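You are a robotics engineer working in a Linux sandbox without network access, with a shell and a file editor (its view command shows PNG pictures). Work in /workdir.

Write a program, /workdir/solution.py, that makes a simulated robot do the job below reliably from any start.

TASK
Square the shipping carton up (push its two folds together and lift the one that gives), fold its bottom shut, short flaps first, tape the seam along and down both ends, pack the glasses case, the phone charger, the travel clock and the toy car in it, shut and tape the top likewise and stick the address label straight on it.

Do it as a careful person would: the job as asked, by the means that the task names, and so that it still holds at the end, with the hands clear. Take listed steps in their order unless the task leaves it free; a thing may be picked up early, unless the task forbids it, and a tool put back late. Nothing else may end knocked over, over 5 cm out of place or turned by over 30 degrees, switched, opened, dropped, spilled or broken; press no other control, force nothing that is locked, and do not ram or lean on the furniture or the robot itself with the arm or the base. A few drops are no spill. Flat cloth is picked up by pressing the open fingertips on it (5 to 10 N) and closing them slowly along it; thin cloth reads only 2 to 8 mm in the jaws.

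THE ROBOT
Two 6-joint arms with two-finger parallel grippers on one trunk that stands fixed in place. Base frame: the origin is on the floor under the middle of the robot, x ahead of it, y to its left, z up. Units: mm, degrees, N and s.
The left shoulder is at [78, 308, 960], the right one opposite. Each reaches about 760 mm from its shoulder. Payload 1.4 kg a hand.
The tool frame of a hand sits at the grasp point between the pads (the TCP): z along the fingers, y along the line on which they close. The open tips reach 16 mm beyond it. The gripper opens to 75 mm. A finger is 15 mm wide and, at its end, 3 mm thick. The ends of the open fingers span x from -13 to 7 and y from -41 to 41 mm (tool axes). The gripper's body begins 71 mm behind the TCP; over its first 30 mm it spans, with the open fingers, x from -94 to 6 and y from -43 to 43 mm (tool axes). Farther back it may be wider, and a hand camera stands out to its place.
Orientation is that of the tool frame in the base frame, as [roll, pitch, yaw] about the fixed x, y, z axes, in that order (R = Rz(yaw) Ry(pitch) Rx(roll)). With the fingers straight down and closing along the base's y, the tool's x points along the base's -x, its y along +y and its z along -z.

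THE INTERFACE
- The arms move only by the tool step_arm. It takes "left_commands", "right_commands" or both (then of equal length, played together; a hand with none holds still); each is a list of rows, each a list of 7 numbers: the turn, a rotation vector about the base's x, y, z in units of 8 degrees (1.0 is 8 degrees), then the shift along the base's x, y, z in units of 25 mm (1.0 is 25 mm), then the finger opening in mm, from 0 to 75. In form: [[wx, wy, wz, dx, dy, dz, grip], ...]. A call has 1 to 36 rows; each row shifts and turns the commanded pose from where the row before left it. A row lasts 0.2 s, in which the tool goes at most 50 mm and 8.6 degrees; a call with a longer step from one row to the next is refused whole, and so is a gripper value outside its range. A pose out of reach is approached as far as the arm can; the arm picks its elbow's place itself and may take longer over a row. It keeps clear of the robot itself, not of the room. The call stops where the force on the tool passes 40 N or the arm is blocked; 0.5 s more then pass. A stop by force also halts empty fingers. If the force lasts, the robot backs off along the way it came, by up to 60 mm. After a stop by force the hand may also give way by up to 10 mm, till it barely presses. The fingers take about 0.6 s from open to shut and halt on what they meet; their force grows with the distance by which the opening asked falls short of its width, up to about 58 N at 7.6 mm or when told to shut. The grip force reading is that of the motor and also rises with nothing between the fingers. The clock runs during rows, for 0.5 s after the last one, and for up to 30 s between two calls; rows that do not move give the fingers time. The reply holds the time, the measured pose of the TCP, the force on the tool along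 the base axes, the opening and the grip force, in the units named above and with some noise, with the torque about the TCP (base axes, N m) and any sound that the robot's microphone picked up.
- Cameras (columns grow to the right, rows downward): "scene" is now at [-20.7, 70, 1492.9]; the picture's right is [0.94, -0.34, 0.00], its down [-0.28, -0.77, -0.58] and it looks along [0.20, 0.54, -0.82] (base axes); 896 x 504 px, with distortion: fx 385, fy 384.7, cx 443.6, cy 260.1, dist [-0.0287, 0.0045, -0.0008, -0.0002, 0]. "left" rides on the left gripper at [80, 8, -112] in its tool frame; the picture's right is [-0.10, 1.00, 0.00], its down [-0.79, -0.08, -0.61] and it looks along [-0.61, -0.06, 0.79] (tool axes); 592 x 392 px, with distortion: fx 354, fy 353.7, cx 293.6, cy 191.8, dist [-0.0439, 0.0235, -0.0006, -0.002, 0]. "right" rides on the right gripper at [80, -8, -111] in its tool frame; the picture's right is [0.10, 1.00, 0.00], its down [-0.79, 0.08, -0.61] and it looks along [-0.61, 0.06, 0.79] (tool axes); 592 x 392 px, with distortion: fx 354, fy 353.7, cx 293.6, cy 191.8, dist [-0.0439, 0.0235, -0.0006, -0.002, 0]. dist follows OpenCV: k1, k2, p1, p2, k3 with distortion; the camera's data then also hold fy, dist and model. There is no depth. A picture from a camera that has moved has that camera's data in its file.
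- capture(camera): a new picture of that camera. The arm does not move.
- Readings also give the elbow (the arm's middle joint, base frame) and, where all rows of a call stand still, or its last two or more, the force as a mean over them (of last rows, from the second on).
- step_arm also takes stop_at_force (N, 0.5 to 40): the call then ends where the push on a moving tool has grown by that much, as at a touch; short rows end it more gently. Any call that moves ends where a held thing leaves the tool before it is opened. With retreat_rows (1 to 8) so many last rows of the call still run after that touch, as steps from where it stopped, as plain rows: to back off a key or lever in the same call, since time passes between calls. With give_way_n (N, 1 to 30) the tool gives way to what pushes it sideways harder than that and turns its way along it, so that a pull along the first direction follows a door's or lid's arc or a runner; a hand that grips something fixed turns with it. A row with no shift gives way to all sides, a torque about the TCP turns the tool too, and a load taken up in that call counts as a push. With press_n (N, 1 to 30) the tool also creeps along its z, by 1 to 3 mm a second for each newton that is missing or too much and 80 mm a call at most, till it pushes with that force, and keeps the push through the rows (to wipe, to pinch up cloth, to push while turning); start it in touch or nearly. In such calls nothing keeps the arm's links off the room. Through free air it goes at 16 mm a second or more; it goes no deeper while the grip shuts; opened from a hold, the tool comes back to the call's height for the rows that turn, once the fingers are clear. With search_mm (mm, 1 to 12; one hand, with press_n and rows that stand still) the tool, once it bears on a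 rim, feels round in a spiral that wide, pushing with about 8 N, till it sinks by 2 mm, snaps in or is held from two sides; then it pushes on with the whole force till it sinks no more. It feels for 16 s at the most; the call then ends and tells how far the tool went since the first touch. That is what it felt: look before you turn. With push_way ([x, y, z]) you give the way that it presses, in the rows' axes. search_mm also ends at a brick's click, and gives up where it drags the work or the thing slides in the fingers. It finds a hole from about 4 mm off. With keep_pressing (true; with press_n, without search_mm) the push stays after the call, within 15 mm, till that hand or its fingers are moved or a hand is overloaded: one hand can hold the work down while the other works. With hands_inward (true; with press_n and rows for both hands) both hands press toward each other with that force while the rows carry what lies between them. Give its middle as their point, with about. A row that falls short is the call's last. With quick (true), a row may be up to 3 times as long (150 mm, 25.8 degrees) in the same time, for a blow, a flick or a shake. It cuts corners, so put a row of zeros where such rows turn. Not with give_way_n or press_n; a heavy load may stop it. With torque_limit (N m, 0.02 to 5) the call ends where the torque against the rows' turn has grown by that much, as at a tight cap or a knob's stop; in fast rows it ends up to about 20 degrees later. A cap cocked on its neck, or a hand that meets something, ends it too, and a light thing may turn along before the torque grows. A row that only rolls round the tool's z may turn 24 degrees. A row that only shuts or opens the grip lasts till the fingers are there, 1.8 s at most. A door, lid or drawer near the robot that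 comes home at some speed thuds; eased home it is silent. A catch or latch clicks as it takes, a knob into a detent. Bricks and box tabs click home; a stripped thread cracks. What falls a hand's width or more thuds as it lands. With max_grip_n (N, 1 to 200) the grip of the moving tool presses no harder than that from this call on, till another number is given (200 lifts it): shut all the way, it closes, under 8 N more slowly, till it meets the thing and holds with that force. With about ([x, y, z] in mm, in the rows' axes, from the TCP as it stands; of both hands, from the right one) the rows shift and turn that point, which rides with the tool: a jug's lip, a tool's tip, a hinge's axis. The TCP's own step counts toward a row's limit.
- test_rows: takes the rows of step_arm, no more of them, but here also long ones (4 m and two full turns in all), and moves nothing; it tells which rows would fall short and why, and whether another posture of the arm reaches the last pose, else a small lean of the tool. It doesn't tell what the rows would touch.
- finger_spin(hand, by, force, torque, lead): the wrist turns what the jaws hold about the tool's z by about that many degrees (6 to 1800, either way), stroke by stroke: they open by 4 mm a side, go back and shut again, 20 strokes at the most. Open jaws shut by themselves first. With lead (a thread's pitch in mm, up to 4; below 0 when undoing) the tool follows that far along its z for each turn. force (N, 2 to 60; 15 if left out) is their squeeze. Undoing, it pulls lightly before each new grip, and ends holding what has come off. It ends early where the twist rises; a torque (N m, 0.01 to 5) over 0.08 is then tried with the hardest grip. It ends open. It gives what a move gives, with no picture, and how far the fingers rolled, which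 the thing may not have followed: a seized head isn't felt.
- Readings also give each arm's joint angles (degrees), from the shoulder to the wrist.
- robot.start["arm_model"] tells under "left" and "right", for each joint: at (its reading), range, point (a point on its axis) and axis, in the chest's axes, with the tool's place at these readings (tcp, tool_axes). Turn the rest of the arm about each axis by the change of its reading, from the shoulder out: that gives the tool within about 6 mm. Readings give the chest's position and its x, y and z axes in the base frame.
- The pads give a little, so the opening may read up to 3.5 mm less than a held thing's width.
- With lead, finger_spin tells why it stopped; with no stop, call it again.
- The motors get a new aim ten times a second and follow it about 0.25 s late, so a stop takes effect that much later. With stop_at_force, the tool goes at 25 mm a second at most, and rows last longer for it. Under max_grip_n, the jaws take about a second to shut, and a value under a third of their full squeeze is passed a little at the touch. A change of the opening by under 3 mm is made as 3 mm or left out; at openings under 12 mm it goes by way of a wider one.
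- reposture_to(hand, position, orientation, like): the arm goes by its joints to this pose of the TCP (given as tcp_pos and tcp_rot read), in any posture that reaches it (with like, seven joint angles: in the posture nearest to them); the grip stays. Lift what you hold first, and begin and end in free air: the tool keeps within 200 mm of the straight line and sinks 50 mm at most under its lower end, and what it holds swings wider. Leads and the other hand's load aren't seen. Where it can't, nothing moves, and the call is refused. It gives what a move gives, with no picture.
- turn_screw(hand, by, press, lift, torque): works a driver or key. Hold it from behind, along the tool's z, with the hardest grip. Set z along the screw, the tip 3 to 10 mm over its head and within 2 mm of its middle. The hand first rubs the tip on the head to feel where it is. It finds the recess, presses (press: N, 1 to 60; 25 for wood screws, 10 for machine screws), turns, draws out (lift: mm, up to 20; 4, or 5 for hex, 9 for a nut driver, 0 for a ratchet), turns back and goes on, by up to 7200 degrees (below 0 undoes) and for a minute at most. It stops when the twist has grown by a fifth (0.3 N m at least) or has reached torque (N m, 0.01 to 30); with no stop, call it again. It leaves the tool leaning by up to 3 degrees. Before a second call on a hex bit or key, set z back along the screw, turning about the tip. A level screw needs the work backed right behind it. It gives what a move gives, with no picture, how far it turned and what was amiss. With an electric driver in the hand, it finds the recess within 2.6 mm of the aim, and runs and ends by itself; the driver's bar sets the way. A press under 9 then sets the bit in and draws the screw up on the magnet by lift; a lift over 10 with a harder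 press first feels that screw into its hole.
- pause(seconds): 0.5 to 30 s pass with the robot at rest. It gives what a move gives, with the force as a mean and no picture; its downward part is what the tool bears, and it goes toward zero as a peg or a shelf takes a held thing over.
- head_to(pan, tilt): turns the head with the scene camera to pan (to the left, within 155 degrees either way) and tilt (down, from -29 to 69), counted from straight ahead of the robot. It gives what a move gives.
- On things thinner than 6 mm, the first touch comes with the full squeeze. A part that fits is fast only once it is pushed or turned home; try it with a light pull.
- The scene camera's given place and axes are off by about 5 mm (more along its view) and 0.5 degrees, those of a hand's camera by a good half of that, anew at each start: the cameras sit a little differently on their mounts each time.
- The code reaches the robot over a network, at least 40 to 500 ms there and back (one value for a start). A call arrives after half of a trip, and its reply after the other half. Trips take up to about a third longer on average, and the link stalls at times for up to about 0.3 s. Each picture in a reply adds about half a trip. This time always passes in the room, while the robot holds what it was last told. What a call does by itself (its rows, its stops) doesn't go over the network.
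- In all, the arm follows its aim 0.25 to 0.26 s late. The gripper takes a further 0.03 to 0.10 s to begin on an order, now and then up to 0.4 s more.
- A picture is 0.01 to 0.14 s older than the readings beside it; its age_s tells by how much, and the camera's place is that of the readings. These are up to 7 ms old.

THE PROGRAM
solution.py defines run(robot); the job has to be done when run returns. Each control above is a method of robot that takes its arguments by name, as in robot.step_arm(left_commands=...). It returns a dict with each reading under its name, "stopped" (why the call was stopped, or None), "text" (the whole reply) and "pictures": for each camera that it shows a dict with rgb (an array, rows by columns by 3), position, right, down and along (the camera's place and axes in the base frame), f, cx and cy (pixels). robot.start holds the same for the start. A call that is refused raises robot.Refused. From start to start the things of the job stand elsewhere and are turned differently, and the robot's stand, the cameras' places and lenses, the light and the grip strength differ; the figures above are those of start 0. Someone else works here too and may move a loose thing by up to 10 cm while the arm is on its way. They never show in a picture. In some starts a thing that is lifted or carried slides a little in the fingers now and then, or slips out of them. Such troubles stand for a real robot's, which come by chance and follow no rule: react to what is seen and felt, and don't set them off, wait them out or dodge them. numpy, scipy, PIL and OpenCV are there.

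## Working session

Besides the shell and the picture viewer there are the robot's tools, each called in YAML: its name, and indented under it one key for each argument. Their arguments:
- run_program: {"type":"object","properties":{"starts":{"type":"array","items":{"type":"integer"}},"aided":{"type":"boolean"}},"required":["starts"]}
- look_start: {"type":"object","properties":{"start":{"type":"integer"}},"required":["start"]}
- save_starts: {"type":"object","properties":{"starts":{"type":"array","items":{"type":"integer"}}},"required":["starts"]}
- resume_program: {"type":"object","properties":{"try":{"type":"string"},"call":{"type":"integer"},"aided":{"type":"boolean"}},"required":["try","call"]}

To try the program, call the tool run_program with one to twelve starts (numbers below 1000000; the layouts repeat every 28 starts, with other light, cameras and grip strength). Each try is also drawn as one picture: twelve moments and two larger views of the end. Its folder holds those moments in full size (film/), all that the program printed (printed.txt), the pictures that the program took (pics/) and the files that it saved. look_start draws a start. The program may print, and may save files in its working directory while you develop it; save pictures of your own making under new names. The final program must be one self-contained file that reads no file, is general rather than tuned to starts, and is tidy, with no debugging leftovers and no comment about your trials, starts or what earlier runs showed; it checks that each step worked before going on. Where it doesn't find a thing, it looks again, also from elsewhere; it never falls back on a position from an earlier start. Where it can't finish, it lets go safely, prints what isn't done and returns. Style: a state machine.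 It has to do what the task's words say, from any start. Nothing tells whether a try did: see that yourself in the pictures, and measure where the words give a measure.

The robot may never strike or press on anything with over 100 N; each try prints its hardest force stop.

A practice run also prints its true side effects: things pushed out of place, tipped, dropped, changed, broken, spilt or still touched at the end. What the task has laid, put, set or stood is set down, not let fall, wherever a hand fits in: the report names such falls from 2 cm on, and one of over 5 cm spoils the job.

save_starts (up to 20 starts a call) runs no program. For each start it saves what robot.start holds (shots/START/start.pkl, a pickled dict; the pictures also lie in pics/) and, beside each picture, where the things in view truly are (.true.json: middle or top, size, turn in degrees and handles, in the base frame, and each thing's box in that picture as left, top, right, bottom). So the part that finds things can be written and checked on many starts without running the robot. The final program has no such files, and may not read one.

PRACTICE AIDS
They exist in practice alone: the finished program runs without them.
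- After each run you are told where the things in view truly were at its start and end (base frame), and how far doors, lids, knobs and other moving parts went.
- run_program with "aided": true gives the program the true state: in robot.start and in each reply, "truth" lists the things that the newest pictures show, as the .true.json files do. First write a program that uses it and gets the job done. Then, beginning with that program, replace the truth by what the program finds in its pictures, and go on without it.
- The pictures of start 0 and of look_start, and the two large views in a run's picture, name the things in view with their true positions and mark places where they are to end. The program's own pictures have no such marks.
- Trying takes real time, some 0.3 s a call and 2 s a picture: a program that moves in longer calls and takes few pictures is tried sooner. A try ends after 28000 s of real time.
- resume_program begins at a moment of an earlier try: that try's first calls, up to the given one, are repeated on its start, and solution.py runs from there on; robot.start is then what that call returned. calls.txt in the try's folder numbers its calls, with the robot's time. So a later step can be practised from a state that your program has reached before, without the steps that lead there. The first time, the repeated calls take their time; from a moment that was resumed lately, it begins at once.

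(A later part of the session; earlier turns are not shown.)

run_program:
  starts: [126,127,128,129,130,131,132,133,134,135,136,137]
  aided: true

```text
start 126: the program ran to its end; ended at 1808 s after 741 calls; force stops 0; side effects: none; picture: runs/118_start126/film.png
truly, at the start (base frame, mm): shipping carton middle [425.0, 262.0, 742.0], turned -93.0 degrees; glasses case middle [553.0, -133.0, 762.0], turned -78.0 degrees; shipping carton inside top [381.0, 265.0, 818.0], turned -93.0 degrees; phone charger middle [450.0, -73.0, 758.0], turned -84.0 degrees; travel clock middle [460.0, -148.0, 772.0], turned -75.0 degrees; toy car middle [474.0, -225.0, 763.0], turned -77.0 degrees; address label middle [684.0, -139.0, 815.0], turned -106.0 degrees; shipping carton front bottom flap middle [336.0, 268.0, 742.0], turned to 0.0 degrees (shut 90.0, open 0.0); shipping carton left bottom flap middle [342.0, 302.0, 748.0], turned to 0.0 degrees (shut 90.0, open 0.0); shipping carton back bottom flap middle [328.0, 118.0, 751.0], turned to 0.0 degrees (shut 90.0, open 0.0); shipping carton left wall middle [427.0, 297.0, 748.0], turned to 2.0 degrees (shut 90.0, open 0.0); shipping carton back wall middle [416.0, 113.0, 751.0], turned to 178.0 degrees (shut 90.0, open 0.0); shipping carton right bottom flap middle [329.0, 83.0, 744.0], turned to -0.0 degrees (shut 90.0, open 0.0); shipping carton right wall middle [414.0, 77.0, 744.0], turned to 2.0 degrees (shut 90.0, open 0.0); shipping carton left top flap middle [512.0, 292.0, 748.0], turned to 0.0 degrees (shut 90.0, open 0.0); shipping carton front top flap middle [514.0, 257.0, 742.0], turned to 0.0 degrees (shut 90.0, open 0.0)
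truly, at the end (base frame, mm): address label middle [543.0, 125.0, 845.0], turned -134.0 degrees
truly, parts that move: shipping carton front bottom flap turns from 90 (shut) to 0 (open) degrees: 0 at the start, -1.1 to 90.3 on the way, 90 at the end; shipping carton left bottom flap turns from 90 (shut) to 0 (open) degrees: 0 at the start, -0.8 to 164.5 on the way, 89.7 at the end; shipping carton back bottom flap turns from 90 (shut) to 0 (open) degrees: 0 at the start, -7.7 to 90.3 on the way, 90 at the end; shipping carton left wall turns from 90 (shut) to 0 (open) degrees: 2 at the start, 2 to 135 on the way, 88.8 at the end; shipping carton back wall turns from 90 (shut) to 0 (open) degrees: 178 at the start, 45 to 178 on the way, 91.2 at the end; shipping carton right bottom flap turns from 90 (shut) to 0 (open) degrees: -0 at the start, -4 to 165.9 on the way, 89.7 at the end; shipping carton right wall turns from 90 (shut) to 0 (open) degrees: 2 at the start, 2 to 92.4 on the way, 88.8 at the end; shipping carton left top flap turns from 90 (shut) to 0 (open) degrees: 0 at the start, -0.7 to 134 on the way, 90 at the end
516 fold_long_flaps the arm was stopped (out of reach)

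start 127: the program ran to its end; ended at 2075 s after 761 calls; force stops 0; side effects: none; picture: runs/118_start127/film.png
truly, at the start (base frame, mm): shipping carton middle [429.0, 206.0, 742.0], turned 14.0 degrees; glasses case middle [446.0, -167.0, 762.0], turned 96.0 degrees; shipping carton inside top [440.0, 163.0, 818.0], turned 14.0 degrees; phone charger middle [541.0, -239.0, 758.0], turned 90.0 degrees; travel clock middle [540.0, -164.0, 772.0], turned 99.0 degrees; toy car middle [535.0, -86.0, 763.0], turned 97.0 degrees; address label middle [714.0, -111.0, 815.0], turned -48.0 degrees; shipping carton left wall middle [395.0, 198.0, 748.0], turned to 2.0 degrees (shut 90.0, open 0.0); shipping carton left top flap middle [375.0, 280.0, 748.0], turned to 0.0 degrees (shut 90.0, open 0.0); shipping carton left bottom flap middle [415.0, 115.0, 748.0], turned to 0.0 degrees (shut 90.0, open 0.0); shipping carton front top flap middle [408.0, 292.0, 742.0], turned to 0.0 degrees (shut 90.0, open 0.0); shipping carton front bottom flap middle [450.0, 120.0, 742.0], turned to 0.0 degrees (shut 90.0, open 0.0); lost property tray middle [492.0, -165.0, 747.0], turned 94.0 degrees; shipping carton back wall middle [575.0, 241.0, 751.0], turned to 178.0 degrees (shut 90.0, open 0.0); shipping carton back top flap middle [554.0, 328.0, 751.0], turned to 0.0 degrees (shut 90.0, open 0.0); shipping carton back bottom flap middle [596.0, 155.0, 751.0], turned to 0.0 degrees (shut 90.0, open 0.0)
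truly, at the end (base frame, mm): address label middle [535.0, 90.0, 845.0], turned -132.0 degrees
truly, parts that move: shipping carton left wall turns from 90 (shut) to 0 (open) degrees: 2 at the start, 2 to 135 on the way, 88.3 at the end; shipping carton left top flap turns from 90 (shut) to 0 (open) degrees: 0 at the start, 0 to 135.1 on the way, 90 at the end; shipping carton left bottom flap turns from 90 (shut) to 0 (open) degrees: 0 at the start, 0 to 163.1 on the way, 89.7 at the end; shipping carton front top flap turns from 90 (shut) to 0 (open) degrees: 0 at the start, -4.1 to 90.3 on the way, 90.1 at the end; shipping carton front bottom flap turns from 90 (shut) to 0 (open) degrees: 0 at the start, 0 to 90.3 on the way, 90 at the end; shipping carton back wall turns from 90 (shut) to 0 (open) degrees: 178 at the start, 45 to 178 on the way, 91.7 at the end; shipping carton back top flap turns from 90 (shut) to 0 (open) degrees: 0 at the start, -6.1 to 90.3 on the way, 90.3 at the end; shipping carton back bottom flap turns from 90 (shut) to 0 (open) degrees: 0 at the start, -8.9 to 90.4 on the way, 90 at the end
449 pack something is in the hand's way

start 128: the program ran to its end; ended at 2025 s after 792 calls; force stops 0; side effects: none; picture: runs/118_start128/film.png
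truly, at the start (base frame, mm): glasses case middle [534.0, -170.0, 762.0], turned -78.0 degrees; shipping carton inside top [316.0, 242.0, 818.0], turned -77.0 degrees; phone charger middle [432.0, -108.0, 758.0], turned -84.0 degrees; travel clock middle [441.0, -183.0, 772.0], turned -75.0 degrees; toy car middle [454.0, -260.0, 763.0], turned -77.0 degrees; address label middle [675.0, -112.0, 815.0], turned -87.0 degrees; shipping carton left wall middle [351.0, 287.0, 748.0], turned to 2.0 degrees (shut 90.0, open 0.0); shipping carton front bottom flap middle [273.0, 232.0, 742.0], turned to 0.0 degrees (shut 90.0, open 0.0); shipping carton back wall middle [393.0, 106.0, 751.0], turned to 178.0 degrees (shut 90.0, open 0.0); shipping carton left bottom flap middle [269.0, 267.0, 748.0], turned to 0.0 degrees (shut 90.0, open 0.0); shipping carton front top flap middle [446.0, 273.0, 742.0], turned to 0.0 degrees (shut 90.0, open 0.0); shipping carton left top flap middle [434.0, 306.0, 748.0], turned to 0.0 degrees (shut 90.0, open 0.0); shipping carton back bottom flap middle [307.0, 86.0, 751.0], turned to 0.0 degrees (shut 90.0, open 0.0); shipping carton back top flap middle [480.0, 127.0, 751.0], turned to 0.0 degrees (shut 90.0, open 0.0); shipping carton right wall middle [401.0, 72.0, 744.0], turned to 2.0 degrees (shut 90.0, open 0.0); shipping carton right bottom flap middle [318.0, 53.0, 744.0], turned to -0.0 degrees (shut 90.0, open 0.0)
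truly, at the end (base frame, mm): address label middle [526.0, 67.0, 845.0], turned -128.0 degrees
truly, parts that move: shipping carton left wall turns from 90 (shut) to 0 (open) degrees: 2 at the start, 2 to 135 on the way, 90 at the end; shipping carton front bottom flap turns from 90 (shut) to 0 (open) degrees: 0 at the start, 0 to 90.5 on the way, 90 at the end; shipping carton back wall turns from 90 (shut) to 0 (open) degrees: 178 at the start, 45 to 178 on the way, 90 at the end; shipping carton left bottom flap turns from 90 (shut) to 0 (open) degrees: 0 at the start, -0.6 to 164.6 on the way, 89.7 at the end; shipping carton front top flap turns from 90 (shut) to 0 (open) degrees: 0 at the start, -0.3 to 90.3 on the way, 90.1 at the end; shipping carton left top flap turns from 90 (shut) to 0 (open) degrees: 0 at the start, -1.5 to 132.2 on the way, 90 at the end; shipping carton back bottom flap turns from 90 (shut) to 0 (open) degrees: 0 at the start, -6.3 to 90.5 on the way, 90 at the end; shipping carton back top flap turns from 90 (shut) to 0 (open) degrees: 0 at the start, -5.6 to 90.3 on the way, 90.3 at the end
284 tape the arm was stopped (stopped in row 20 (left hand)
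480 pack the arm was stopped (stopped in row 7 (right hand)

start 129: the program ran to its end; ended at 1010 s after 416 calls; force stops 0; side effects: none; picture: runs/118_start129/film.png
truly, at the start (base frame, mm): shipping carton middle [499.0, 9.0, 742.0], turned -78.0 degrees; glasses case middle [363.0, -372.0, 762.0], turned 3.0 degrees; shipping carton inside top [455.0, -1.0, 818.0], turned -78.0 degrees; phone charger middle [288.0, -465.0, 758.0], turned -3.0 degrees; travel clock middle [363.0, -466.0, 772.0], turned 6.0 degrees; toy car middle [441.0, -465.0, 763.0], turned 4.0 degrees; address label middle [574.0, -423.0, 815.0], turned -84.0 degrees; lost property tray middle [364.0, -418.0, 747.0], turned 1.0 degrees; shipping carton left bottom flap middle [409.0, 25.0, 748.0], turned to 0.0 degrees (shut 90.0, open 0.0); shipping carton front bottom flap middle [412.0, -10.0, 742.0], turned to 0.0 degrees (shut 90.0, open 0.0); shipping carton left wall middle [492.0, 43.0, 748.0], turned to 2.0 degrees (shut 90.0, open 0.0); shipping carton back bottom flap middle [443.0, -156.0, 751.0], turned to 0.0 degrees (shut 90.0, open 0.0); label feeder middle [600.0, -420.0, 777.0], turned -84.0 degrees; shipping carton right bottom flap middle [454.0, -190.0, 744.0], turned to -0.0 degrees (shut 90.0, open 0.0); shipping carton left top flap middle [575.0, 61.0, 748.0], turned to 0.0 degrees (shut 90.0, open 0.0); shipping carton back wall middle [530.0, -138.0, 751.0], turned to 178.0 degrees (shut 90.0, open 0.0)
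truly, at the end (base frame, mm): shipping carton middle [488.0, -108.0, 866.0], turned -37.0 degrees; glasses case middle [363.0, -372.0, 762.0], turned 3.0 degrees; shipping carton inside top [534.0, -46.0, 911.0], turned -37.0 degrees; phone charger middle [288.0, -465.0, 758.0], turned -3.0 degrees; travel clock middle [363.0, -466.0, 772.0], turned 6.0 degrees; toy car middle [441.0, -465.0, 763.0], turned 4.0 degrees; address label middle [574.0, -423.0, 815.0], turned -84.0 degrees
truly, parts that move: shipping carton left bottom flap turns from 90 (shut) to 0 (open) degrees: 0 at the start, 0 to 166.3 on the way, 92.4 at the end; shipping carton front bottom flap turns from 90 (shut) to 0 (open) degrees: 0 at the start, 0 to 90.4 on the way, 90.3 at the end; shipping carton left wall turns from 90 (shut) to 0 (open) degrees: 2 at the start, 2 to 135 on the way, 87.4 at the end; shipping carton back bottom flap turns from 90 (shut) to 0 (open) degrees: 0 at the start, -8.6 to 90.4 on the way, 90.3 at the end; shipping carton right bottom flap turns from 90 (shut) to 0 (open) degrees: -0 at the start, -0 to 165 on the way, 92.4 at the end; shipping carton left top flap turns from 90 (shut) to 0 (open) degrees: 0 at the start, 0 to 0 on the way, -0 at the end; shipping carton back wall turns from 90 (shut) to 0 (open) degrees: 178 at the start, 45 to 178 on the way, 92.6 at the end; shipping carton front top flap turns from 90 (shut) to 0 (open) degrees: 0 at the start, 0 to 3.5 on the way, 0.5 at the end
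216 tape the tape has not stuck all the way
257 tape the arm was stopped (stopped in row 18 (left hand)
290 tape something is in the hand's way
327 tape the gun is not to be seen
376 tape the gun is not to be seen
416 tape the gun is not to be seen

start 130: the program ran to its end; ended at 1690 s after 732 calls; force stops 0; side effects: none; picture: runs/118_start130/film.png
truly, at the start (base frame, mm): shipping carton middle [489.0, 204.0, 742.0], turned -94.0 degrees; glasses case middle [569.0, -282.0, 762.0], turned -95.0 degrees; shipping carton inside top [445.0, 206.0, 818.0], turned -94.0 degrees; phone charger middle [488.0, -195.0, 758.0], turned -101.0 degrees; travel clock middle [476.0, -270.0, 772.0], turned -92.0 degrees; toy car middle [467.0, -347.0, 763.0], turned -94.0 degrees; address label middle [725.0, -243.0, 815.0], turned -56.0 degrees; shipping carton back bottom flap middle [391.0, 60.0, 751.0], turned to 0.0 degrees (shut 90.0, open 0.0); shipping carton front bottom flap middle [401.0, 209.0, 742.0], turned to 0.0 degrees (shut 90.0, open 0.0); shipping carton right bottom flap middle [393.0, 24.0, 744.0], turned to -0.0 degrees (shut 90.0, open 0.0); shipping carton left bottom flap middle [407.0, 244.0, 748.0], turned to 0.0 degrees (shut 90.0, open 0.0); shipping carton back wall middle [480.0, 54.0, 751.0], turned to 178.0 degrees (shut 90.0, open 0.0); shipping carton right wall middle [477.0, 19.0, 744.0], turned to 2.0 degrees (shut 90.0, open 0.0); shipping carton left wall middle [492.0, 239.0, 748.0], turned to 2.0 degrees (shut 90.0, open 0.0); shipping carton back top flap middle [568.0, 48.0, 751.0], turned to 0.0 degrees (shut 90.0, open 0.0); shipping carton front top flap middle [578.0, 198.0, 742.0],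 turned to 0.0 degrees (shut 90.0, open 0.0)
truly, at the end (base frame, mm): address label middle [509.0, 22.0, 845.0], turned -141.0 degrees
truly, parts that move: shipping carton back bottom flap turns from 90 (shut) to 0 (open) degrees: 0 at the start, -10.1 to 90.3 on the way, 90 at the end; shipping carton front bottom flap turns from 90 (shut) to 0 (open) degrees: 0 at the start, -2.1 to 90.3 on the way, 90 at the end; shipping carton right bottom flap turns from 90 (shut) to 0 (open) degrees: -0 at the start, -0.4 to 163.7 on the way, 89.7 at the end; shipping carton left bottom flap turns from 90 (shut) to 0 (open) degrees: 0 at the start, 0 to 164.9 on the way, 89.7 at the end; shipping carton back wall turns from 90 (shut) to 0 (open) degrees: 178 at the start, 45 to 178 on the way, 91 at the end; shipping carton right wall turns from 90 (shut) to 0 (open) degrees: 2 at the start, 2 to 92.4 on the way, 89 at the end; shipping carton left wall turns from 90 (shut) to 0 (open) degrees: 2 at the start, 2 to 135 on the way, 89 at the end; shipping carton back top flap turns from 90 (shut) to 0 (open) degrees: 0 at the start, -7.7 to 90.3 on the way, 90.3 at the end

start 131: the program ran to its end; ended at 1797 s after 724 calls; force stops 0; side effects: none; picture: runs/118_start131/film.png
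truly, at the start (base frame, mm): shipping carton middle [537.0, 219.0, 742.0], turned -94.0 degrees; glasses case middle [472.0, -229.0, 762.0], turned 90.0 degrees; shipping carton inside top [492.0, 222.0, 818.0], turned -94.0 degrees; phone charger middle [559.0, -309.0, 758.0], turned 84.0 degrees; travel clock middle [565.0, -234.0, 772.0], turned 93.0 degrees; toy car middle [568.0, -156.0, 763.0], turned 91.0 degrees; address label middle [748.0, -208.0, 815.0], turned -81.0 degrees; shipping carton back bottom flap middle [438.0, 75.0, 751.0], turned to 0.0 degrees (shut 90.0, open 0.0); shipping carton front bottom flap middle [448.0, 225.0, 742.0], turned to 0.0 degrees (shut 90.0, open 0.0); shipping carton left bottom flap middle [455.0, 260.0, 748.0], turned to 0.0 degrees (shut 90.0, open 0.0); shipping carton right bottom flap middle [439.0, 40.0, 744.0], turned to -0.0 degrees (shut 90.0, open 0.0); lost property tray middle [517.0, -230.0, 747.0], turned 88.0 degrees; shipping carton back wall middle [526.0, 69.0, 751.0], turned to 178.0 degrees (shut 90.0, open 0.0); shipping carton left wall middle [539.0, 254.0, 748.0], turned to 2.0 degrees (shut 90.0, open 0.0); shipping carton right wall middle [524.0, 34.0, 744.0], turned to 2.0 degrees (shut 90.0, open 0.0); shipping carton back top flap middle [615.0, 63.0, 751.0], turned to 0.0 degrees (shut 90.0, open 0.0)
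truly, at the end (base frame, mm): address label middle [469.0, 47.0, 845.0], turned -131.0 degrees
truly, parts that move: shipping carton back bottom flap turns from 90 (shut) to 0 (open) degrees: 0 at the start, -7.2 to 90.4 on the way, 90 at the end; shipping carton front bottom flap turns from 90 (shut) to 0 (open) degrees: 0 at the start, 0 to 90.4 on the way, 90 at the end; shipping carton left bottom flap turns from 90 (shut) to 0 (open) degrees: 0 at the start, 0 to 164.1 on the way, 89.7 at the end; shipping carton right bottom flap turns from 90 (shut) to 0 (open) degrees: -0 at the start, -0 to 166 on the way, 89.7 at the end; shipping carton back wall turns from 90 (shut) to 0 (open) degrees: 178 at the start, 45 to 178 on the way, 92.5 at the end; shipping carton left wall turns from 90 (shut) to 0 (open) degrees: 2 at the start, 2 to 135 on the way, 87.5 at the end; shipping carton right wall turns from 90 (shut) to 0 (open) degrees: 2 at the start, 2 to 90.3 on the way, 87.5 at the end; shipping carton back top flap turns from 90 (shut) to 0 (open) degrees: 0 at the start, -5.7 to 90.3 on the way, 90.3 at the end

start 132: the program ran to its end; ended at 1684 s after 706 calls; force stops 0; side effects: none; picture: runs/118_start132/film.png
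truly, at the start (base frame, mm): glasses case middle [382.0, -348.0, 762.0], turned 86.0 degrees; shipping carton inside top [502.0, 72.0, 818.0], turned -103.0 degrees; phone charger middle [464.0, -435.0, 758.0], turned 80.0 degrees; travel clock middle [475.0, -360.0, 772.0], turned 89.0 degrees; toy car middle [483.0, -282.0, 763.0], turned 87.0 degrees; address label middle [596.0, -297.0, 815.0], turned -96.0 degrees; shipping carton back bottom flap middle [425.0, -64.0, 751.0], turned to 0.0 degrees (shut 90.0, open 0.0); shipping carton front bottom flap middle [459.0, 82.0, 742.0], turned to 0.0 degrees (shut 90.0, open 0.0); lost property tray middle [428.0, -353.0, 747.0], turned 84.0 degrees; shipping carton right bottom flap middle [421.0, -99.0, 744.0], turned to -0.0 degrees (shut 90.0, open 0.0); shipping carton left bottom flap middle [471.0, 116.0, 748.0], turned to 0.0 degrees (shut 90.0, open 0.0); shipping carton right wall middle [504.0, -118.0, 744.0], turned to 2.0 degrees (shut 90.0, open 0.0); shipping carton back wall middle [512.0, -84.0, 751.0], turned to 178.0 degrees (shut 90.0, open 0.0); shipping carton left wall middle [553.0, 97.0, 748.0], turned to 2.0 degrees (shut 90.0, open 0.0); label feeder middle [621.0, -300.0, 777.0], turned -96.0 degrees; shipping carton right top flap middle [587.0, -137.0, 744.0], turned to -0.0 degrees (shut 90.0, open 0.0)
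truly, at the end (base frame, mm): shipping carton middle [634.0, 13.0, 792.0], turned -53.0 degrees; address label middle [527.0, -18.0, 845.0], turned -142.0 degrees
truly, parts that move: shipping carton back bottom flap turns from 90 (shut) to 0 (open) degrees: 0 at the start, -9.3 to 90.5 on the way, 90 at the end; shipping carton front bottom flap turns from 90 (shut) to 0 (open) degrees: 0 at the start, -1.5 to 90.5 on the way, 90 at the end; shipping carton right bottom flap turns from 90 (shut) to 0 (open) degrees: -0 at the start, -1.5 to 164.4 on the way, 89.8 at the end; shipping carton left bottom flap turns from 90 (shut) to 0 (open) degrees: 0 at the start, -0.6 to 166.3 on the way, 89.7 at the end; shipping carton right wall turns from 90 (shut) to 0 (open) degrees: 2 at the start, 2 to 89.7 on the way, 89.7 at the end; shipping carton back wall turns from 90 (shut) to 0 (open) degrees: 178 at the start, 45 to 178 on the way, 90.3 at the end; shipping carton left wall turns from 90 (shut) to 0 (open) degrees: 2 at the start, 2 to 135 on the way, 89.7 at the end; shipping carton right top flap turns from 90 (shut) to 0 (open) degrees: -0 at the start, -0 to 163 on the way, 89.9 at the end
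118 fold_short_flaps the carton is out of square

start 133: the program ran to its end; ended at 1841 s after 724 calls; force stops 0; side effects: none; picture: runs/118_start133/film.png
truly, at the start (base frame, mm): shipping carton middle [459.0, 247.0, 742.0], turned -89.0 degrees; glasses case middle [469.0, -221.0, 762.0], turned 93.0 degrees; shipping carton inside top [415.0, 246.0, 818.0], turned -89.0 degrees; phone charger middle [561.0, -297.0, 758.0], turned 87.0 degrees; travel clock middle [563.0, -221.0, 772.0], turned 96.0 degrees; toy car middle [561.0, -143.0, 763.0], turned 94.0 degrees; shipping carton back bottom flap middle [374.0, 95.0, 751.0], turned to 0.0 degrees (shut 90.0, open 0.0); shipping carton front bottom flap middle [370.0, 245.0, 742.0], turned to 0.0 degrees (shut 90.0, open 0.0); shipping carton left bottom flap middle [373.0, 280.0, 748.0], turned to 0.0 degrees (shut 90.0, open 0.0); shipping carton right bottom flap middle [379.0, 60.0, 744.0], turned to -0.0 degrees (shut 90.0, open 0.0); shipping carton back wall middle [463.0, 97.0, 751.0], turned to 178.0 degrees (shut 90.0, open 0.0); shipping carton left wall middle [458.0, 282.0, 748.0], turned to 2.0 degrees (shut 90.0, open 0.0); shipping carton right wall middle [464.0, 62.0, 744.0], turned to 2.0 degrees (shut 90.0, open 0.0); shipping carton back top flap middle [552.0, 100.0, 751.0], turned to 0.0 degrees (shut 90.0, open 0.0); shipping carton front top flap middle [548.0, 250.0, 742.0], turned to 0.0 degrees (shut 90.0, open 0.0); shipping carton left top flap middle [543.0, 285.0, 748.0], turned to 0.0 degrees (shut 90.0, open 0.0)
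truly, at the end (base frame, mm): shipping carton middle [559.0, 114.0, 792.0], turned -37.0 degrees; address label middle [469.0, 57.0, 845.0], turned -125.0 degrees
truly, parts that move: shipping carton back bottom flap turns from 90 (shut) to 0 (open) degrees: 0 at the start, -7.6 to 90.4 on the way, 90 at the end; shipping carton front bottom flap turns from 90 (shut) to 0 (open) degrees: 0 at the start, 0 to 90.4 on the way, 90 at the end; shipping carton left bottom flap turns from 90 (shut) to 0 (open) degrees: 0 at the start, -0.5 to 161.8 on the way, 89.7 at the end; shipping carton right bottom flap turns from 90 (shut) to 0 (open) degrees: -0 at the start, -2.6 to 165.8 on the way, 89.7 at the end; shipping carton back wall turns from 90 (shut) to 0 (open) degrees: 178 at the start, 45 to 178 on the way, 92.5 at the end; shipping carton left wall turns from 90 (shut) to 0 (open) degrees: 2 at the start, 2 to 135 on the way, 87.5 at the end; shipping carton right wall turns from 90 (shut) to 0 (open) degrees: 2 at the start, 2 to 92.4 on the way, 87.5 at the end; shipping carton back top flap turns from 90 (shut) to 0 (open) degrees: 0 at the start, -5.4 to 90.3 on the way, 90.3 at the end
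117 fold_short_flaps the carton is out of square

start 134: the program ran to its end; ended at 1885 s after 724 calls; force stops 0; side effects: none; picture: runs/118_start134/film.png
truly, at the start (base frame, mm): shipping carton middle [383.0, -57.0, 742.0], turned -102.0 degrees; glasses case middle [277.0, -572.0, 762.0], turned -120.0 degrees; shipping carton inside top [339.0, -48.0, 818.0], turned -102.0 degrees; phone charger middle [241.0, -458.0, 758.0], turned -126.0 degrees; travel clock middle [198.0, -520.0, 772.0], turned -117.0 degrees; toy car middle [157.0, -586.0, 763.0], turned -119.0 degrees; address label middle [446.0, -522.0, 815.0], turned -99.0 degrees; shipping carton left bottom flap middle [307.0, -6.0, 748.0], turned to 0.0 degrees (shut 90.0, open 0.0); shipping carton front bottom flap middle [296.0, -39.0, 742.0], turned to 0.0 degrees (shut 90.0, open 0.0); lost property tray middle [238.0, -547.0, 747.0], turned -122.0 degrees; shipping carton left wall middle [390.0, -23.0, 748.0], turned to 2.0 degrees (shut 90.0, open 0.0); shipping carton back bottom flap middle [266.0, -186.0, 751.0], turned to 0.0 degrees (shut 90.0, open 0.0); shipping carton left top flap middle [473.0, -40.0, 748.0], turned to 0.0 degrees (shut 90.0, open 0.0); shipping carton front top flap middle [470.0, -75.0, 742.0], turned to 0.0 degrees (shut 90.0, open 0.0); shipping carton back wall middle [352.0, -204.0, 751.0], turned to 178.0 degrees (shut 90.0, open 0.0); shipping carton right bottom flap middle [262.0, -221.0, 744.0], turned to -0.0 degrees (shut 90.0, open 0.0)
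truly, at the end (base frame, mm): address label middle [374.0, -207.0, 845.0], turned -32.0 degrees
truly, parts that move: shipping carton left bottom flap turns from 90 (shut) to 0 (open) degrees: 0 at the start, -0.1 to 165.3 on the way, 89.7 at the end; shipping carton front bottom flap turns from 90 (shut) to 0 (open) degrees: 0 at the start, 0 to 90.3 on the way, 90 at the end; shipping carton left wall turns from 90 (shut) to 0 (open) degrees: 2 at the start, 2 to 135 on the way, 88.7 at the end; shipping carton back bottom flap turns from 90 (shut) to 0 (open) degrees: 0 at the start, -9.3 to 90.3 on the way, 90 at the end; shipping carton left top flap turns from 90 (shut) to 0 (open) degrees: 0 at the start, -1.4 to 132 on the way, 89.9 at the end; shipping carton front top flap turns from 90 (shut) to 0 (open) degrees: 0 at the start, -0.3 to 90.3 on the way, 90.1 at the end; shipping carton back wall turns from 90 (shut) to 0 (open) degrees: 178 at the start, 45 to 178 on the way, 91.3 at the end; shipping carton right bottom flap turns from 90 (shut) to 0 (open) degrees: -0 at the start, -0.2 to 162 on the way, 89.7 at the end
529 tape the carton has been moved

start 135: the program ran to its end; ended at 1681 s after 725 calls; force stops 0; side effects: none; picture: runs/118_start135/film.png
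truly, at the start (base frame, mm): glasses case middle [279.0, -450.0, 762.0], turned -112.0 degrees; shipping carton inside top [460.0, -45.0, 818.0], turned -124.0 degrees; phone charger middle [227.0, -342.0, 758.0], turned -118.0 degrees; travel clock middle [193.0, -410.0, 772.0], turned -109.0 degrees; address label middle [401.0, -494.0, 815.0], turned -124.0 degrees; label feeder middle [423.0, -509.0, 777.0], turned -124.0 degrees; lost property tray middle [237.0, -431.0, 747.0], turned -114.0 degrees; shipping carton back bottom flap middle [339.0, -144.0, 751.0], turned to 0.0 degrees (shut 90.0, open 0.0); shipping carton front bottom flap middle [423.0, -20.0, 742.0], turned to 0.0 degrees (shut 90.0, open 0.0); shipping carton left bottom flap middle [446.0, 7.0, 748.0], turned to 0.0 degrees (shut 90.0, open 0.0); shipping carton right bottom flap middle [323.0, -175.0, 744.0], turned to -0.0 degrees (shut 90.0, open 0.0); shipping carton back wall middle [413.0, -194.0, 751.0], turned to 178.0 degrees (shut 90.0, open 0.0); shipping carton left wall middle [516.0, -41.0, 748.0], turned to 2.0 degrees (shut 90.0, open 0.0); shipping carton right wall middle [393.0, -223.0, 744.0], turned to 2.0 degrees (shut 90.0, open 0.0); shipping carton right top flap middle [463.0, -271.0, 744.0], turned to -0.0 degrees (shut 90.0, open 0.0); shipping carton back top flap middle [486.0, -244.0, 751.0], turned to 0.0 degrees (shut 90.0, open 0.0)
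truly, at the end (base frame, mm): shipping carton middle [577.0, -147.0, 792.0], turned -134.0 degrees; address label middle [467.0, -100.0, 845.0], turned -43.0 degrees
truly, parts that move: shipping carton back bottom flap turns from 90 (shut) to 0 (open) degrees: 0 at the start, -6.5 to 90.3 on the way, 90 at the end; shipping carton front bottom flap turns from 90 (shut) to 0 (open) degrees: 0 at the start, -2 to 90.3 on the way, 90 at the end; shipping carton left bottom flap turns from 90 (shut) to 0 (open) degrees: 0 at the start, 0 to 166.3 on the way, 89.7 at the end; shipping carton right bottom flap turns from 90 (shut) to 0 (open) degrees: -0 at the start, -0.2 to 165.2 on the way, 89.7 at the end; shipping carton back wall turns from 90 (shut) to 0 (open) degrees: 178 at the start, 45 to 178 on the way, 91.8 at the end; shipping carton left wall turns from 90 (shut) to 0 (open) degrees: 2 at the start, 2 to 135 on the way, 88.2 at the end; shipping carton right wall turns from 90 (shut) to 0 (open) degrees: 2 at the start, 2 to 88.4 on the way, 88.2 at the end; shipping carton right top flap turns from 90 (shut) to 0 (open) degrees: -0 at the start, -0.7 to 164.7 on the way, 89.9 at the end

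start 136: the program ran to its end; ended at 2230 s after 781 calls; force stops 0; side effects: none; picture: runs/118_start136/film.png
truly, at the start (base frame, mm): shipping carton middle [360.0, 221.0, 742.0], turned -71.0 degrees; glasses case middle [530.0, -142.0, 762.0], turned -77.0 degrees; shipping carton inside top [318.0, 207.0, 818.0], turned -71.0 degrees; phone charger middle [426.0, -83.0, 758.0], turned -83.0 degrees; travel clock middle [437.0, -157.0, 772.0], turned -74.0 degrees; toy car middle [451.0, -234.0, 763.0], turned -76.0 degrees; address label middle [679.0, -130.0, 815.0], turned -95.0 degrees; shipping carton front bottom flap middle [276.0, 193.0, 742.0], turned to 0.0 degrees (shut 90.0, open 0.0); shipping carton back bottom flap middle [323.0, 51.0, 751.0], turned to 0.0 degrees (shut 90.0, open 0.0); shipping carton left bottom flap middle [268.0, 228.0, 748.0], turned to 0.0 degrees (shut 90.0, open 0.0); shipping carton back wall middle [408.0, 79.0, 751.0], turned to 178.0 degrees (shut 90.0, open 0.0); shipping carton left wall middle [349.0, 255.0, 748.0], turned to 2.0 degrees (shut 90.0, open 0.0); shipping carton front top flap middle [444.0, 250.0, 742.0], turned to 0.0 degrees (shut 90.0, open 0.0); shipping carton back top flap middle [492.0, 108.0, 751.0], turned to 0.0 degrees (shut 90.0, open 0.0); shipping carton left top flap middle [429.0, 282.0, 748.0], turned to 0.0 degrees (shut 90.0, open 0.0); lost property tray middle [484.0, -150.0, 747.0], turned -79.0 degrees
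truly, at the end (base frame, mm): shipping carton middle [548.0, 173.0, 792.0], turned -31.0 degrees; address label middle [460.0, 112.0, 845.0], turned -119.0 degrees
truly, parts that move: shipping carton front bottom flap turns from 90 (shut) to 0 (open) degrees: 0 at the start, -0.7 to 90.9 on the way, 90 at the end; shipping carton back bottom flap turns from 90 (shut) to 0 (open) degrees: 0 at the start, -7.6 to 90.7 on the way, 90 at the end; shipping carton left bottom flap turns from 90 (shut) to 0 (open) degrees: 0 at the start, -0.1 to 163.6 on the way, 89.7 at the end; shipping carton back wall turns from 90 (shut) to 0 (open) degrees: 178 at the start, 45 to 178 on the way, 89.3 at the end; shipping carton left wall turns from 90 (shut) to 0 (open) degrees: 2 at the start, 2 to 135 on the way, 90.7 at the end; shipping carton front top flap turns from 90 (shut) to 0 (open) degrees: 0 at the start, -0.9 to 90.3 on the way, 90.2 at the end; shipping carton back top flap turns from 90 (shut) to 0 (open) degrees: 0 at the start, -5.9 to 90.3 on the way, 90.3 at the end; shipping carton left top flap turns from 90 (shut) to 0 (open) degrees: 0 at the start, -1.1 to 129.8 on the way, 90 at the end

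start 137: the program ran to its end; ended at 1388 s after 652 calls; force stops 0; side effects: none; picture: runs/118_start137/film.png
truly, at the start (base frame, mm): shipping carton middle [493.0, -20.0, 742.0], turned -96.0 degrees; glasses case middle [390.0, -398.0, 762.0], turned -99.0 degrees; shipping carton inside top [448.0, -16.0, 818.0], turned -96.0 degrees; phone charger middle [315.0, -305.0, 758.0], turned -105.0 degrees; travel clock middle [298.0, -378.0, 772.0], turned -96.0 degrees; toy car middle [283.0, -455.0, 763.0], turned -98.0 degrees; address label middle [560.0, -439.0, 815.0], turned -79.0 degrees; shipping carton front bottom flap middle [404.0, -11.0, 742.0], turned to 0.0 degrees (shut 90.0, open 0.0); shipping carton left bottom flap middle [412.0, 23.0, 748.0], turned to 0.0 degrees (shut 90.0, open 0.0); shipping carton back bottom flap middle [389.0, -160.0, 751.0], turned to 0.0 degrees (shut 90.0, open 0.0); lost property tray middle [345.0, -389.0, 747.0], turned -101.0 degrees; shipping carton right bottom flap middle [389.0, -195.0, 744.0], turned to -0.0 degrees (shut 90.0, open 0.0); shipping carton left wall middle [496.0, 14.0, 748.0], turned to 2.0 degrees (shut 90.0, open 0.0); shipping carton back wall middle [477.0, -169.0, 751.0], turned to 178.0 degrees (shut 90.0, open 0.0); shipping carton right wall middle [473.0, -205.0, 744.0], turned to 2.0 degrees (shut 90.0, open 0.0); shipping carton left top flap middle [581.0, 6.0, 748.0], turned to 0.0 degrees (shut 90.0, open 0.0)
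truly, at the end (base frame, mm): address label middle [454.0, -180.0, 845.0], turned 17.0 degrees
truly, parts that move: shipping carton front bottom flap turns from 90 (shut) to 0 (open) degrees: 0 at the start, -0.4 to 90.3 on the way, 90 at the end; shipping carton left bottom flap turns from 90 (shut) to 0 (open) degrees: 0 at the start, 0 to 162.7 on the way, 89.7 at the end; shipping carton back bottom flap turns from 90 (shut) to 0 (open) degrees: 0 at the start, -8.6 to 90.3 on the way, 90 at the end; shipping carton right bottom flap turns from 90 (shut) to 0 (open) degrees: -0 at the start, -0 to 165.7 on the way, 89.8 at the end; shipping carton left wall turns from 90 (shut) to 0 (open) degrees: 2 at the start, 2 to 135 on the way, 87.4 at the end; shipping carton back wall turns from 90 (shut) to 0 (open) degrees: 178 at the start, 45 to 178 on the way, 92.6 at the end; shipping carton right wall turns from 90 (shut) to 0 (open) degrees: 2 at the start, 2 to 90.2 on the way, 87.4 at the end; shipping carton left top flap turns from 90 (shut) to 0 (open) degrees: 0 at the start, 0 to 132.7 on the way, 89.9 at the end
```

```bash
cd /workdir; awk '/^== fold_long/,0' runs/118_start129/log.txt | cut -c1-260 | head -120
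```

```text
== fold_long_flaps 127 t 302.1 cpu 47.7
  plan l 25/25 [ 45 -14   0] r 22/17 [ 28 -30   0]
  restate r [-1. -3.  0.] False
136 lead l -3,0,-1 p0 w75 r -1,0,-1 p0 w73 lbf=92 rbf=93 C=428,-3,866/-80/90
137 lead l -3,-3,1 p11 w75 r 2,6,2 p11 w73 lbf=92 rbf=92 C=431,-5,867/-79/90
138 lead l 0,-2,1 p0 w75 r 1,0,-1 p0 w73 lbf=92 rbf=92 C=381,-8,866/-44/90
  seen 141 (430 43 -44.9) S c90 [90  0 90  0] -> (430 47 -43.5) S c87 [90  0 90  0] 0.91 err [-6.  2.  1.] 0.5 lbf=92
  seen 141 (499 8 -79.9) S c90 [90  0 90  0] -> (544 28 -88.9) S c88 [90  0 90  0] 0.36 err [86. 37.  1.] -44.9 lbf=92
  plan l 14/12 [27 28  0] r 14/12 [25  1  0]
144 insi l -1,-1,-3 p0 w48 r -1,1,0 p0 w35 lbf=92 C=381,-8,866/-44/90
146 insi l -1,0,0 p2 w48 r 2,4,1 p2 w35 kbf=5 lbf=92 C=382,-6,866/-43/90
147 insi l -1,0,2 p5 w48 r 2,4,2 p5 w35 kbf=13 fbf=5 lbf=92 C=382,-6,866/-43/89
148 insi l -2,0,-1 p7 w48 r 2,4,2 p6 w35 kbf=24 fbf=5 lbf=92 C=381,-7,866/-43/90
149 insi l 1,2,-1 p7 w48 r 2,4,1 p4 w35 kbf=35 fbf=5 lbf=92 C=381,-7,866/-43/90
150 insi l 0,1,-3 p7 w46 r 1,3,1 p3 w35 kbf=50 fbf=5 ftf=3 lbf=92 C=381,-8,866/-43/90
151 insi l 0,1,-4 p7 w40 r 1,3,1 p2 w35 kbf=66 fbf=5 ftf=3 lbf=92 C=381,-8,866/-43/90
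152 insi l 2,3,-4 p7 w28 r 1,1,1 p1 w35 kbf=82 fbf=3 lbf=92 C=381,-7,866/-43/90
153 insi l 3,5,2 p7 w21 r 0,1,1 p0 w35 lbf=92 C=381,-7,866/-43/90
154 insi l 1,0,2 p0 w27 r 0,1,0 p0 w35 kbf=56 lbf=92 C=381,-8,866/-43/90
155 insi l 1,0,2 p0 w27 r 1,2,1 p0 w35 kbf=46 lbf=92 C=380,-10,866/-43/90
156 insi l 0,-1,3 p0 w46 r 1,2,1 p0 w46 kbf=46 lbf=92 C=380,-10,866/-43/90
157 insi l -1,1,0 p0 w46 r 1,2,1 p0 w46 lbf=92 C=380,-9,866/-43/90
160 insi l 2,4,0 p2 w46 r 1,3,-1 p2 w46 fbf=4 ftf=4 lbf=92 C=378,-12,866/-43/90
161 insi l -1,2,0 p6 w46 r 0,2,-1 p5 w47 fbf=14 ftf=4 lbf=92 C=378,-12,866/-43/90
162 insi l -3,0,1 p8 w46 r 1,2,-1 p7 w47 fbf=23 ftf=3 lbf=92 C=378,-12,866/-43/90
163 insi l -3,0,0 p7 w46 r 0,2,-2 p6 w47 fbf=36 ftf=3 lbf=92 C=378,-12,866/-43/90
164 insi l -2,0,0 p5 w46 r -2,0,0 p6 w44 fbf=45 ftf=3 lbf=92 C=378,-12,866/-43/90
165 insi l -2,1,0 p4 w46 r 0,2,-3 p7 w40 fbf=62 ftf=3 lbf=92 C=378,-12,866/-43/90
166 insi l -1,2,-1 p2 w46 r 0,2,-4 p6 w27 fbf=79 ftf=3 lbf=92 C=378,-12,866/-43/90
167 insi l -1,2,-1 p0 w46 r -1,1,-1 p7 w22 ftf=4 lbf=92 C=378,-12,866/-43/90
168 insi l -2,-1,4 p0 w46 r -1,0,-1 p0 w24 kbf=59 fbf=54 ftf=3 lbf=92 C=379,-11,866/-43/90
169 insi l 0,-1,2 p0 w46 r -1,-2,-3 p0 w24 kbf=53 fbf=47 lbf=92 C=379,-11,866/-43/90
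  seen 171 (430 47 -43.5) S c90 [90 46 90 46] -> (430 44 -43.2) S c86 [90 52 90 46] 0.93 err [-5.  3.  1.] -0.2 
  seen 171 (430 47 -43.5) S c90 [90  0 90  0] -> (430 44 -43.4) S c86 [90  0 90  0] 0.56 err [-6.  3.  1.] -0.4 
== tape 171 t 417.9 cpu 139.9
  plan l 25/25 [  0   0 -94 280]
  restate l [-1.  2. -1.] False
  found 175 gun 0.84 [-3.1  3. ] -0
  plan l 25/25 [ 0 60]
  plan l 25/25 [ 0 60]
181 take l 1,-1,4 p0 w60 kbf=53 fbf=47 lbf=92 rbf=92 C=379,-11,866/-43/90
186 set_ l -1,1,-1 p0 w22 kbf=53 fbf=47 lbf=92 rbf=92 C=379,-11,866/-43/90
  handle 7.4
188 take l -1,1,-1 p0 w22 kbf=53 fbf=47 lbf=92 rbf=92 C=379,-11,866/-43/90
  plan l 11/11 [48] r 25/23 [ 80  19 106 159]
  handle 7.4
  plan l 19/19 [48] r 25/23 [ 78  20 104 163]
196 tape r -2,-2,-4 p14 w0 kbf=53 lbf=92 rbf=92 C=380,-10,866/-43/90 R[32  7 77] b49 y-2
197 tape l 0,-2,1 p0 w22 kbf=53 lbf=92 rbf=92 C=380,-10,866/-43/90 R[33 13 58] b49 y-1
  >> 199 heard: rip, rip, rip, rip
200 tape l -2,1,-3 p0 w22 lbf=92 rbf=92 C=380,-10,866/-43/90 R[-126   -4  -28] b57 y-2
  >> 202 heard: snap, rip
202 feel l -2,15,-3 p4 w22 lbf=92 rbf=92 C=380,-10,866/-43/90 R[-122    5  -36] b53 y-1
  feel [-7.7  7.3 -0. ]
  >> 203 heard: rip, snap
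204 tape l 0,0,1 p0 w22 r -2,-4,-7 p0 w0 lbf=92 rbf=92 C=379,-11,866/-44/90 R[-148   -2   15] b42 y-1
208 put_ l 0,-1,1 p0 w22 lbf=92 rbf=92 C=379,-11,866/-44/90
209 put_ l -2,-2,0 p0 w60 lbf=92 rbf=92 C=379,-11,866/-44/90
  seen 211 (430 44 -43.2) S c90 [90 90 90 90] -> (430 43 -44.0) S c86 [90 90 90 90] 0.97 err [-6.  2.  1.] -0.0 
  seen 211 (430 44 -43.2) S c90 [90 52 90 46] -> (430 43 -44.0) S c86 [90 91 90 82] 0.97 err [-6.  2.  1.] -0.0 
  tape .#########
  plan l 25/25 [  0   0 180 230]
SETBACK the tape has not stuck all the way ['tape', 'check_tape']
== recover 216 t 544.2 cpu 164.1
218 reco l -3,0,0 p0 w75 lbf=92 rbf=92 C=379,-11,866/-44/90
220 reco r -4,-3,-2 p0 w25 lbf=92 rbf=92 C=379,-11,866/-44/90
221 back l 0,0,0 p0 w75 lbf=92 rbf=92 C=379,-11,866/-44/90
222 back r -4,-1,-2 p0 w25 lbf=92 rbf=92 C=379,-11,866/-44/90
  seen 224 (430 43 -44.0) S c90 [90 90 90 90] -> (430 43 -43.9) S c86 [90 90 90 90] 0.96 err [-6.  2.  1.] 0.1 lbf=92
== tape 224 t 555.7 cpu 164.4
  plan l 25/25 [  0   0 -94 280]
  found 228 gun 0.81 [ 1.  -2.8] -0
  plan l 25/25 [ 0 60]
  plan l 25/25 [ 0 60]
233 take l 2,0,2 p0 w60 lbf=92 C=379,-11,866/-44/90
236 set_ l 1,1,0 p0 w22 lbf=92 C=379,-11,866/-44/90
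  handle 6.9
238 take l -1,1,0 p0 w22 lbf=92 rbf=92 C=379,-11,866/-44/90
  plan l 18/18 [48] r 25/23 [ 77  19 105 155]
  handle 6.8
  plan l 25/25 [48] r 25/23 [ 78  18 103 157]
247 tape r -1,-3,-4 p14 w0 lbf=92 rbf=92 C=379,-11,866/-44/90 R[30 -5 31] b48 y-1
248 tape l 1,-3,3 p0 w22 lbf=92 rbf=92 C=379,-11,866/-44/90 R[34 -1 13] b49 y-2
  >> 250 heard: rip, rip, rip, rip
251 tape l -3,1,-6 p0 w22 lbf=92 rbf=92 C=379,-11,866/-44/90 R[-128   -4  -33] b56 y-2
  >> 253 heard: snap, rip
253 feel l 0,18,-4 p4 w22 lbf=92 rbf=92 C=379,-11,866/-44/90 R[-121   10  -36] b53 y0
  feel [-8.1  7.9 -0. ]
  >> 254 heard: rip, snap
255 tape l -1,2,2 p0 w22 r 1,-1,-6 p0 w0 lbf=92 rbf=92 C=379,-11,866/-45/90 R[-151   -1   15] b42 y-1
  >> 257 heard: thud stopped in row 18 (left hand): the held thing left the tool; the commanded pose is now the measured one
SETBACK the arm was stopped (stopped in row 18 (left hand): the held thing left the tool; the commanded pose is now the measured one) ['tape', 'put_back', 'approach', 'travel', 'follow', 'go']
== recover 257 t 634.8 cpu 167.2
  restate l [14. -1. 28.] False
259 reco l 14,-1,28 p0 w0 lbf=92 rbf=92 C=379,-11,866/-45/90 R[ -13  355 -156] b103 y-75
260 reco l 0,0,3 p0 w25 lbf=92 rbf=92 C=379,-11,866/-45/90
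262 reco r 1,1,0 p0 w25 lbf=92 rbf=92 C=379,-11,866/-45/90
263 back l 0,-1,0 p0 w25 lbf=92 rbf=92 C=379,-11,866/-45/90
264 back r 2,0,-1 p0 w25 lbf=92 rbf=92 C=379,-11,866/-45/90
  seen 266 (430 43 -43.9) S c90 [90 90 90 90] -> (431 42 -44.8) S c86 [90 90 90 90] 0.94 err [-6.  2.  1.] 0.2 
  seen 266 (430 43 -43.9) S c90 [90 90 90 90] -> (431 42 -44.8) S c86 [90 90 90 90] 0.94 err [-6.  2.  1.] 0.2 
== tape 266 t 647.6 cpu 167.6
  plan l 25/21 [ 37 -43   0] r 25/25 [45  0  0]
272 lead l 0,1,-1 p0 w75 r -1,0,0 p0 w75 lbf=92 rbf=92 C=379,-11,866/-45/90
273 lead l -5,-3,0 p11 w75 r 2,4,5 p11 w75 lbf=92 rbf=92 C=378,-12,866/-45/90
274 lead l -2,-1,0 p0 w75 r 1,2,4 p0 w75 lbf=92 rbf=92 C=431,-63,866/-46/90
  seen 276 (483 -7 -45.5) S c90 [90 90 90 90] -> (484 -10 -45.4) S c86 [90 90 90 90] 0.88 err [-5.  3.  1.] 0.6 
  seen 276 (431 42 -44.8) S c90 [90 90 90 90] -> (484 -10 -45.4) S c86 [90 90 90 90] 0.88 err [-5.  3.  1.] 0.6 
  plan l 25/25 [  3   1  85 279]
  found 278 gun 0.05 [21. -9.] 6
  found 278 gun 0.15 [111.  -20.8] 274
  found 280 gun 0.20 [122.6  80.8] 206
  plan l 25/22 [ 17  15 303 274]
  found 283 gun 0.21 [6.9 7.4] 37
  found 283 gun 0.41 [61.1 86.2] 59
  found 285 gun 0.42 [86.1 59.1] -29
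  plan l 6/-1 [ 30   3  62 321]
SETBACK something is in the hand's way ['tape', 'take_gun', 'look_at_gun', 'look_closely', 'begin', 'approach', 'settle', 'settle']
== recover 290 t 729.5 cpu 193.5
  restate l [1. 0. 3.] False
```

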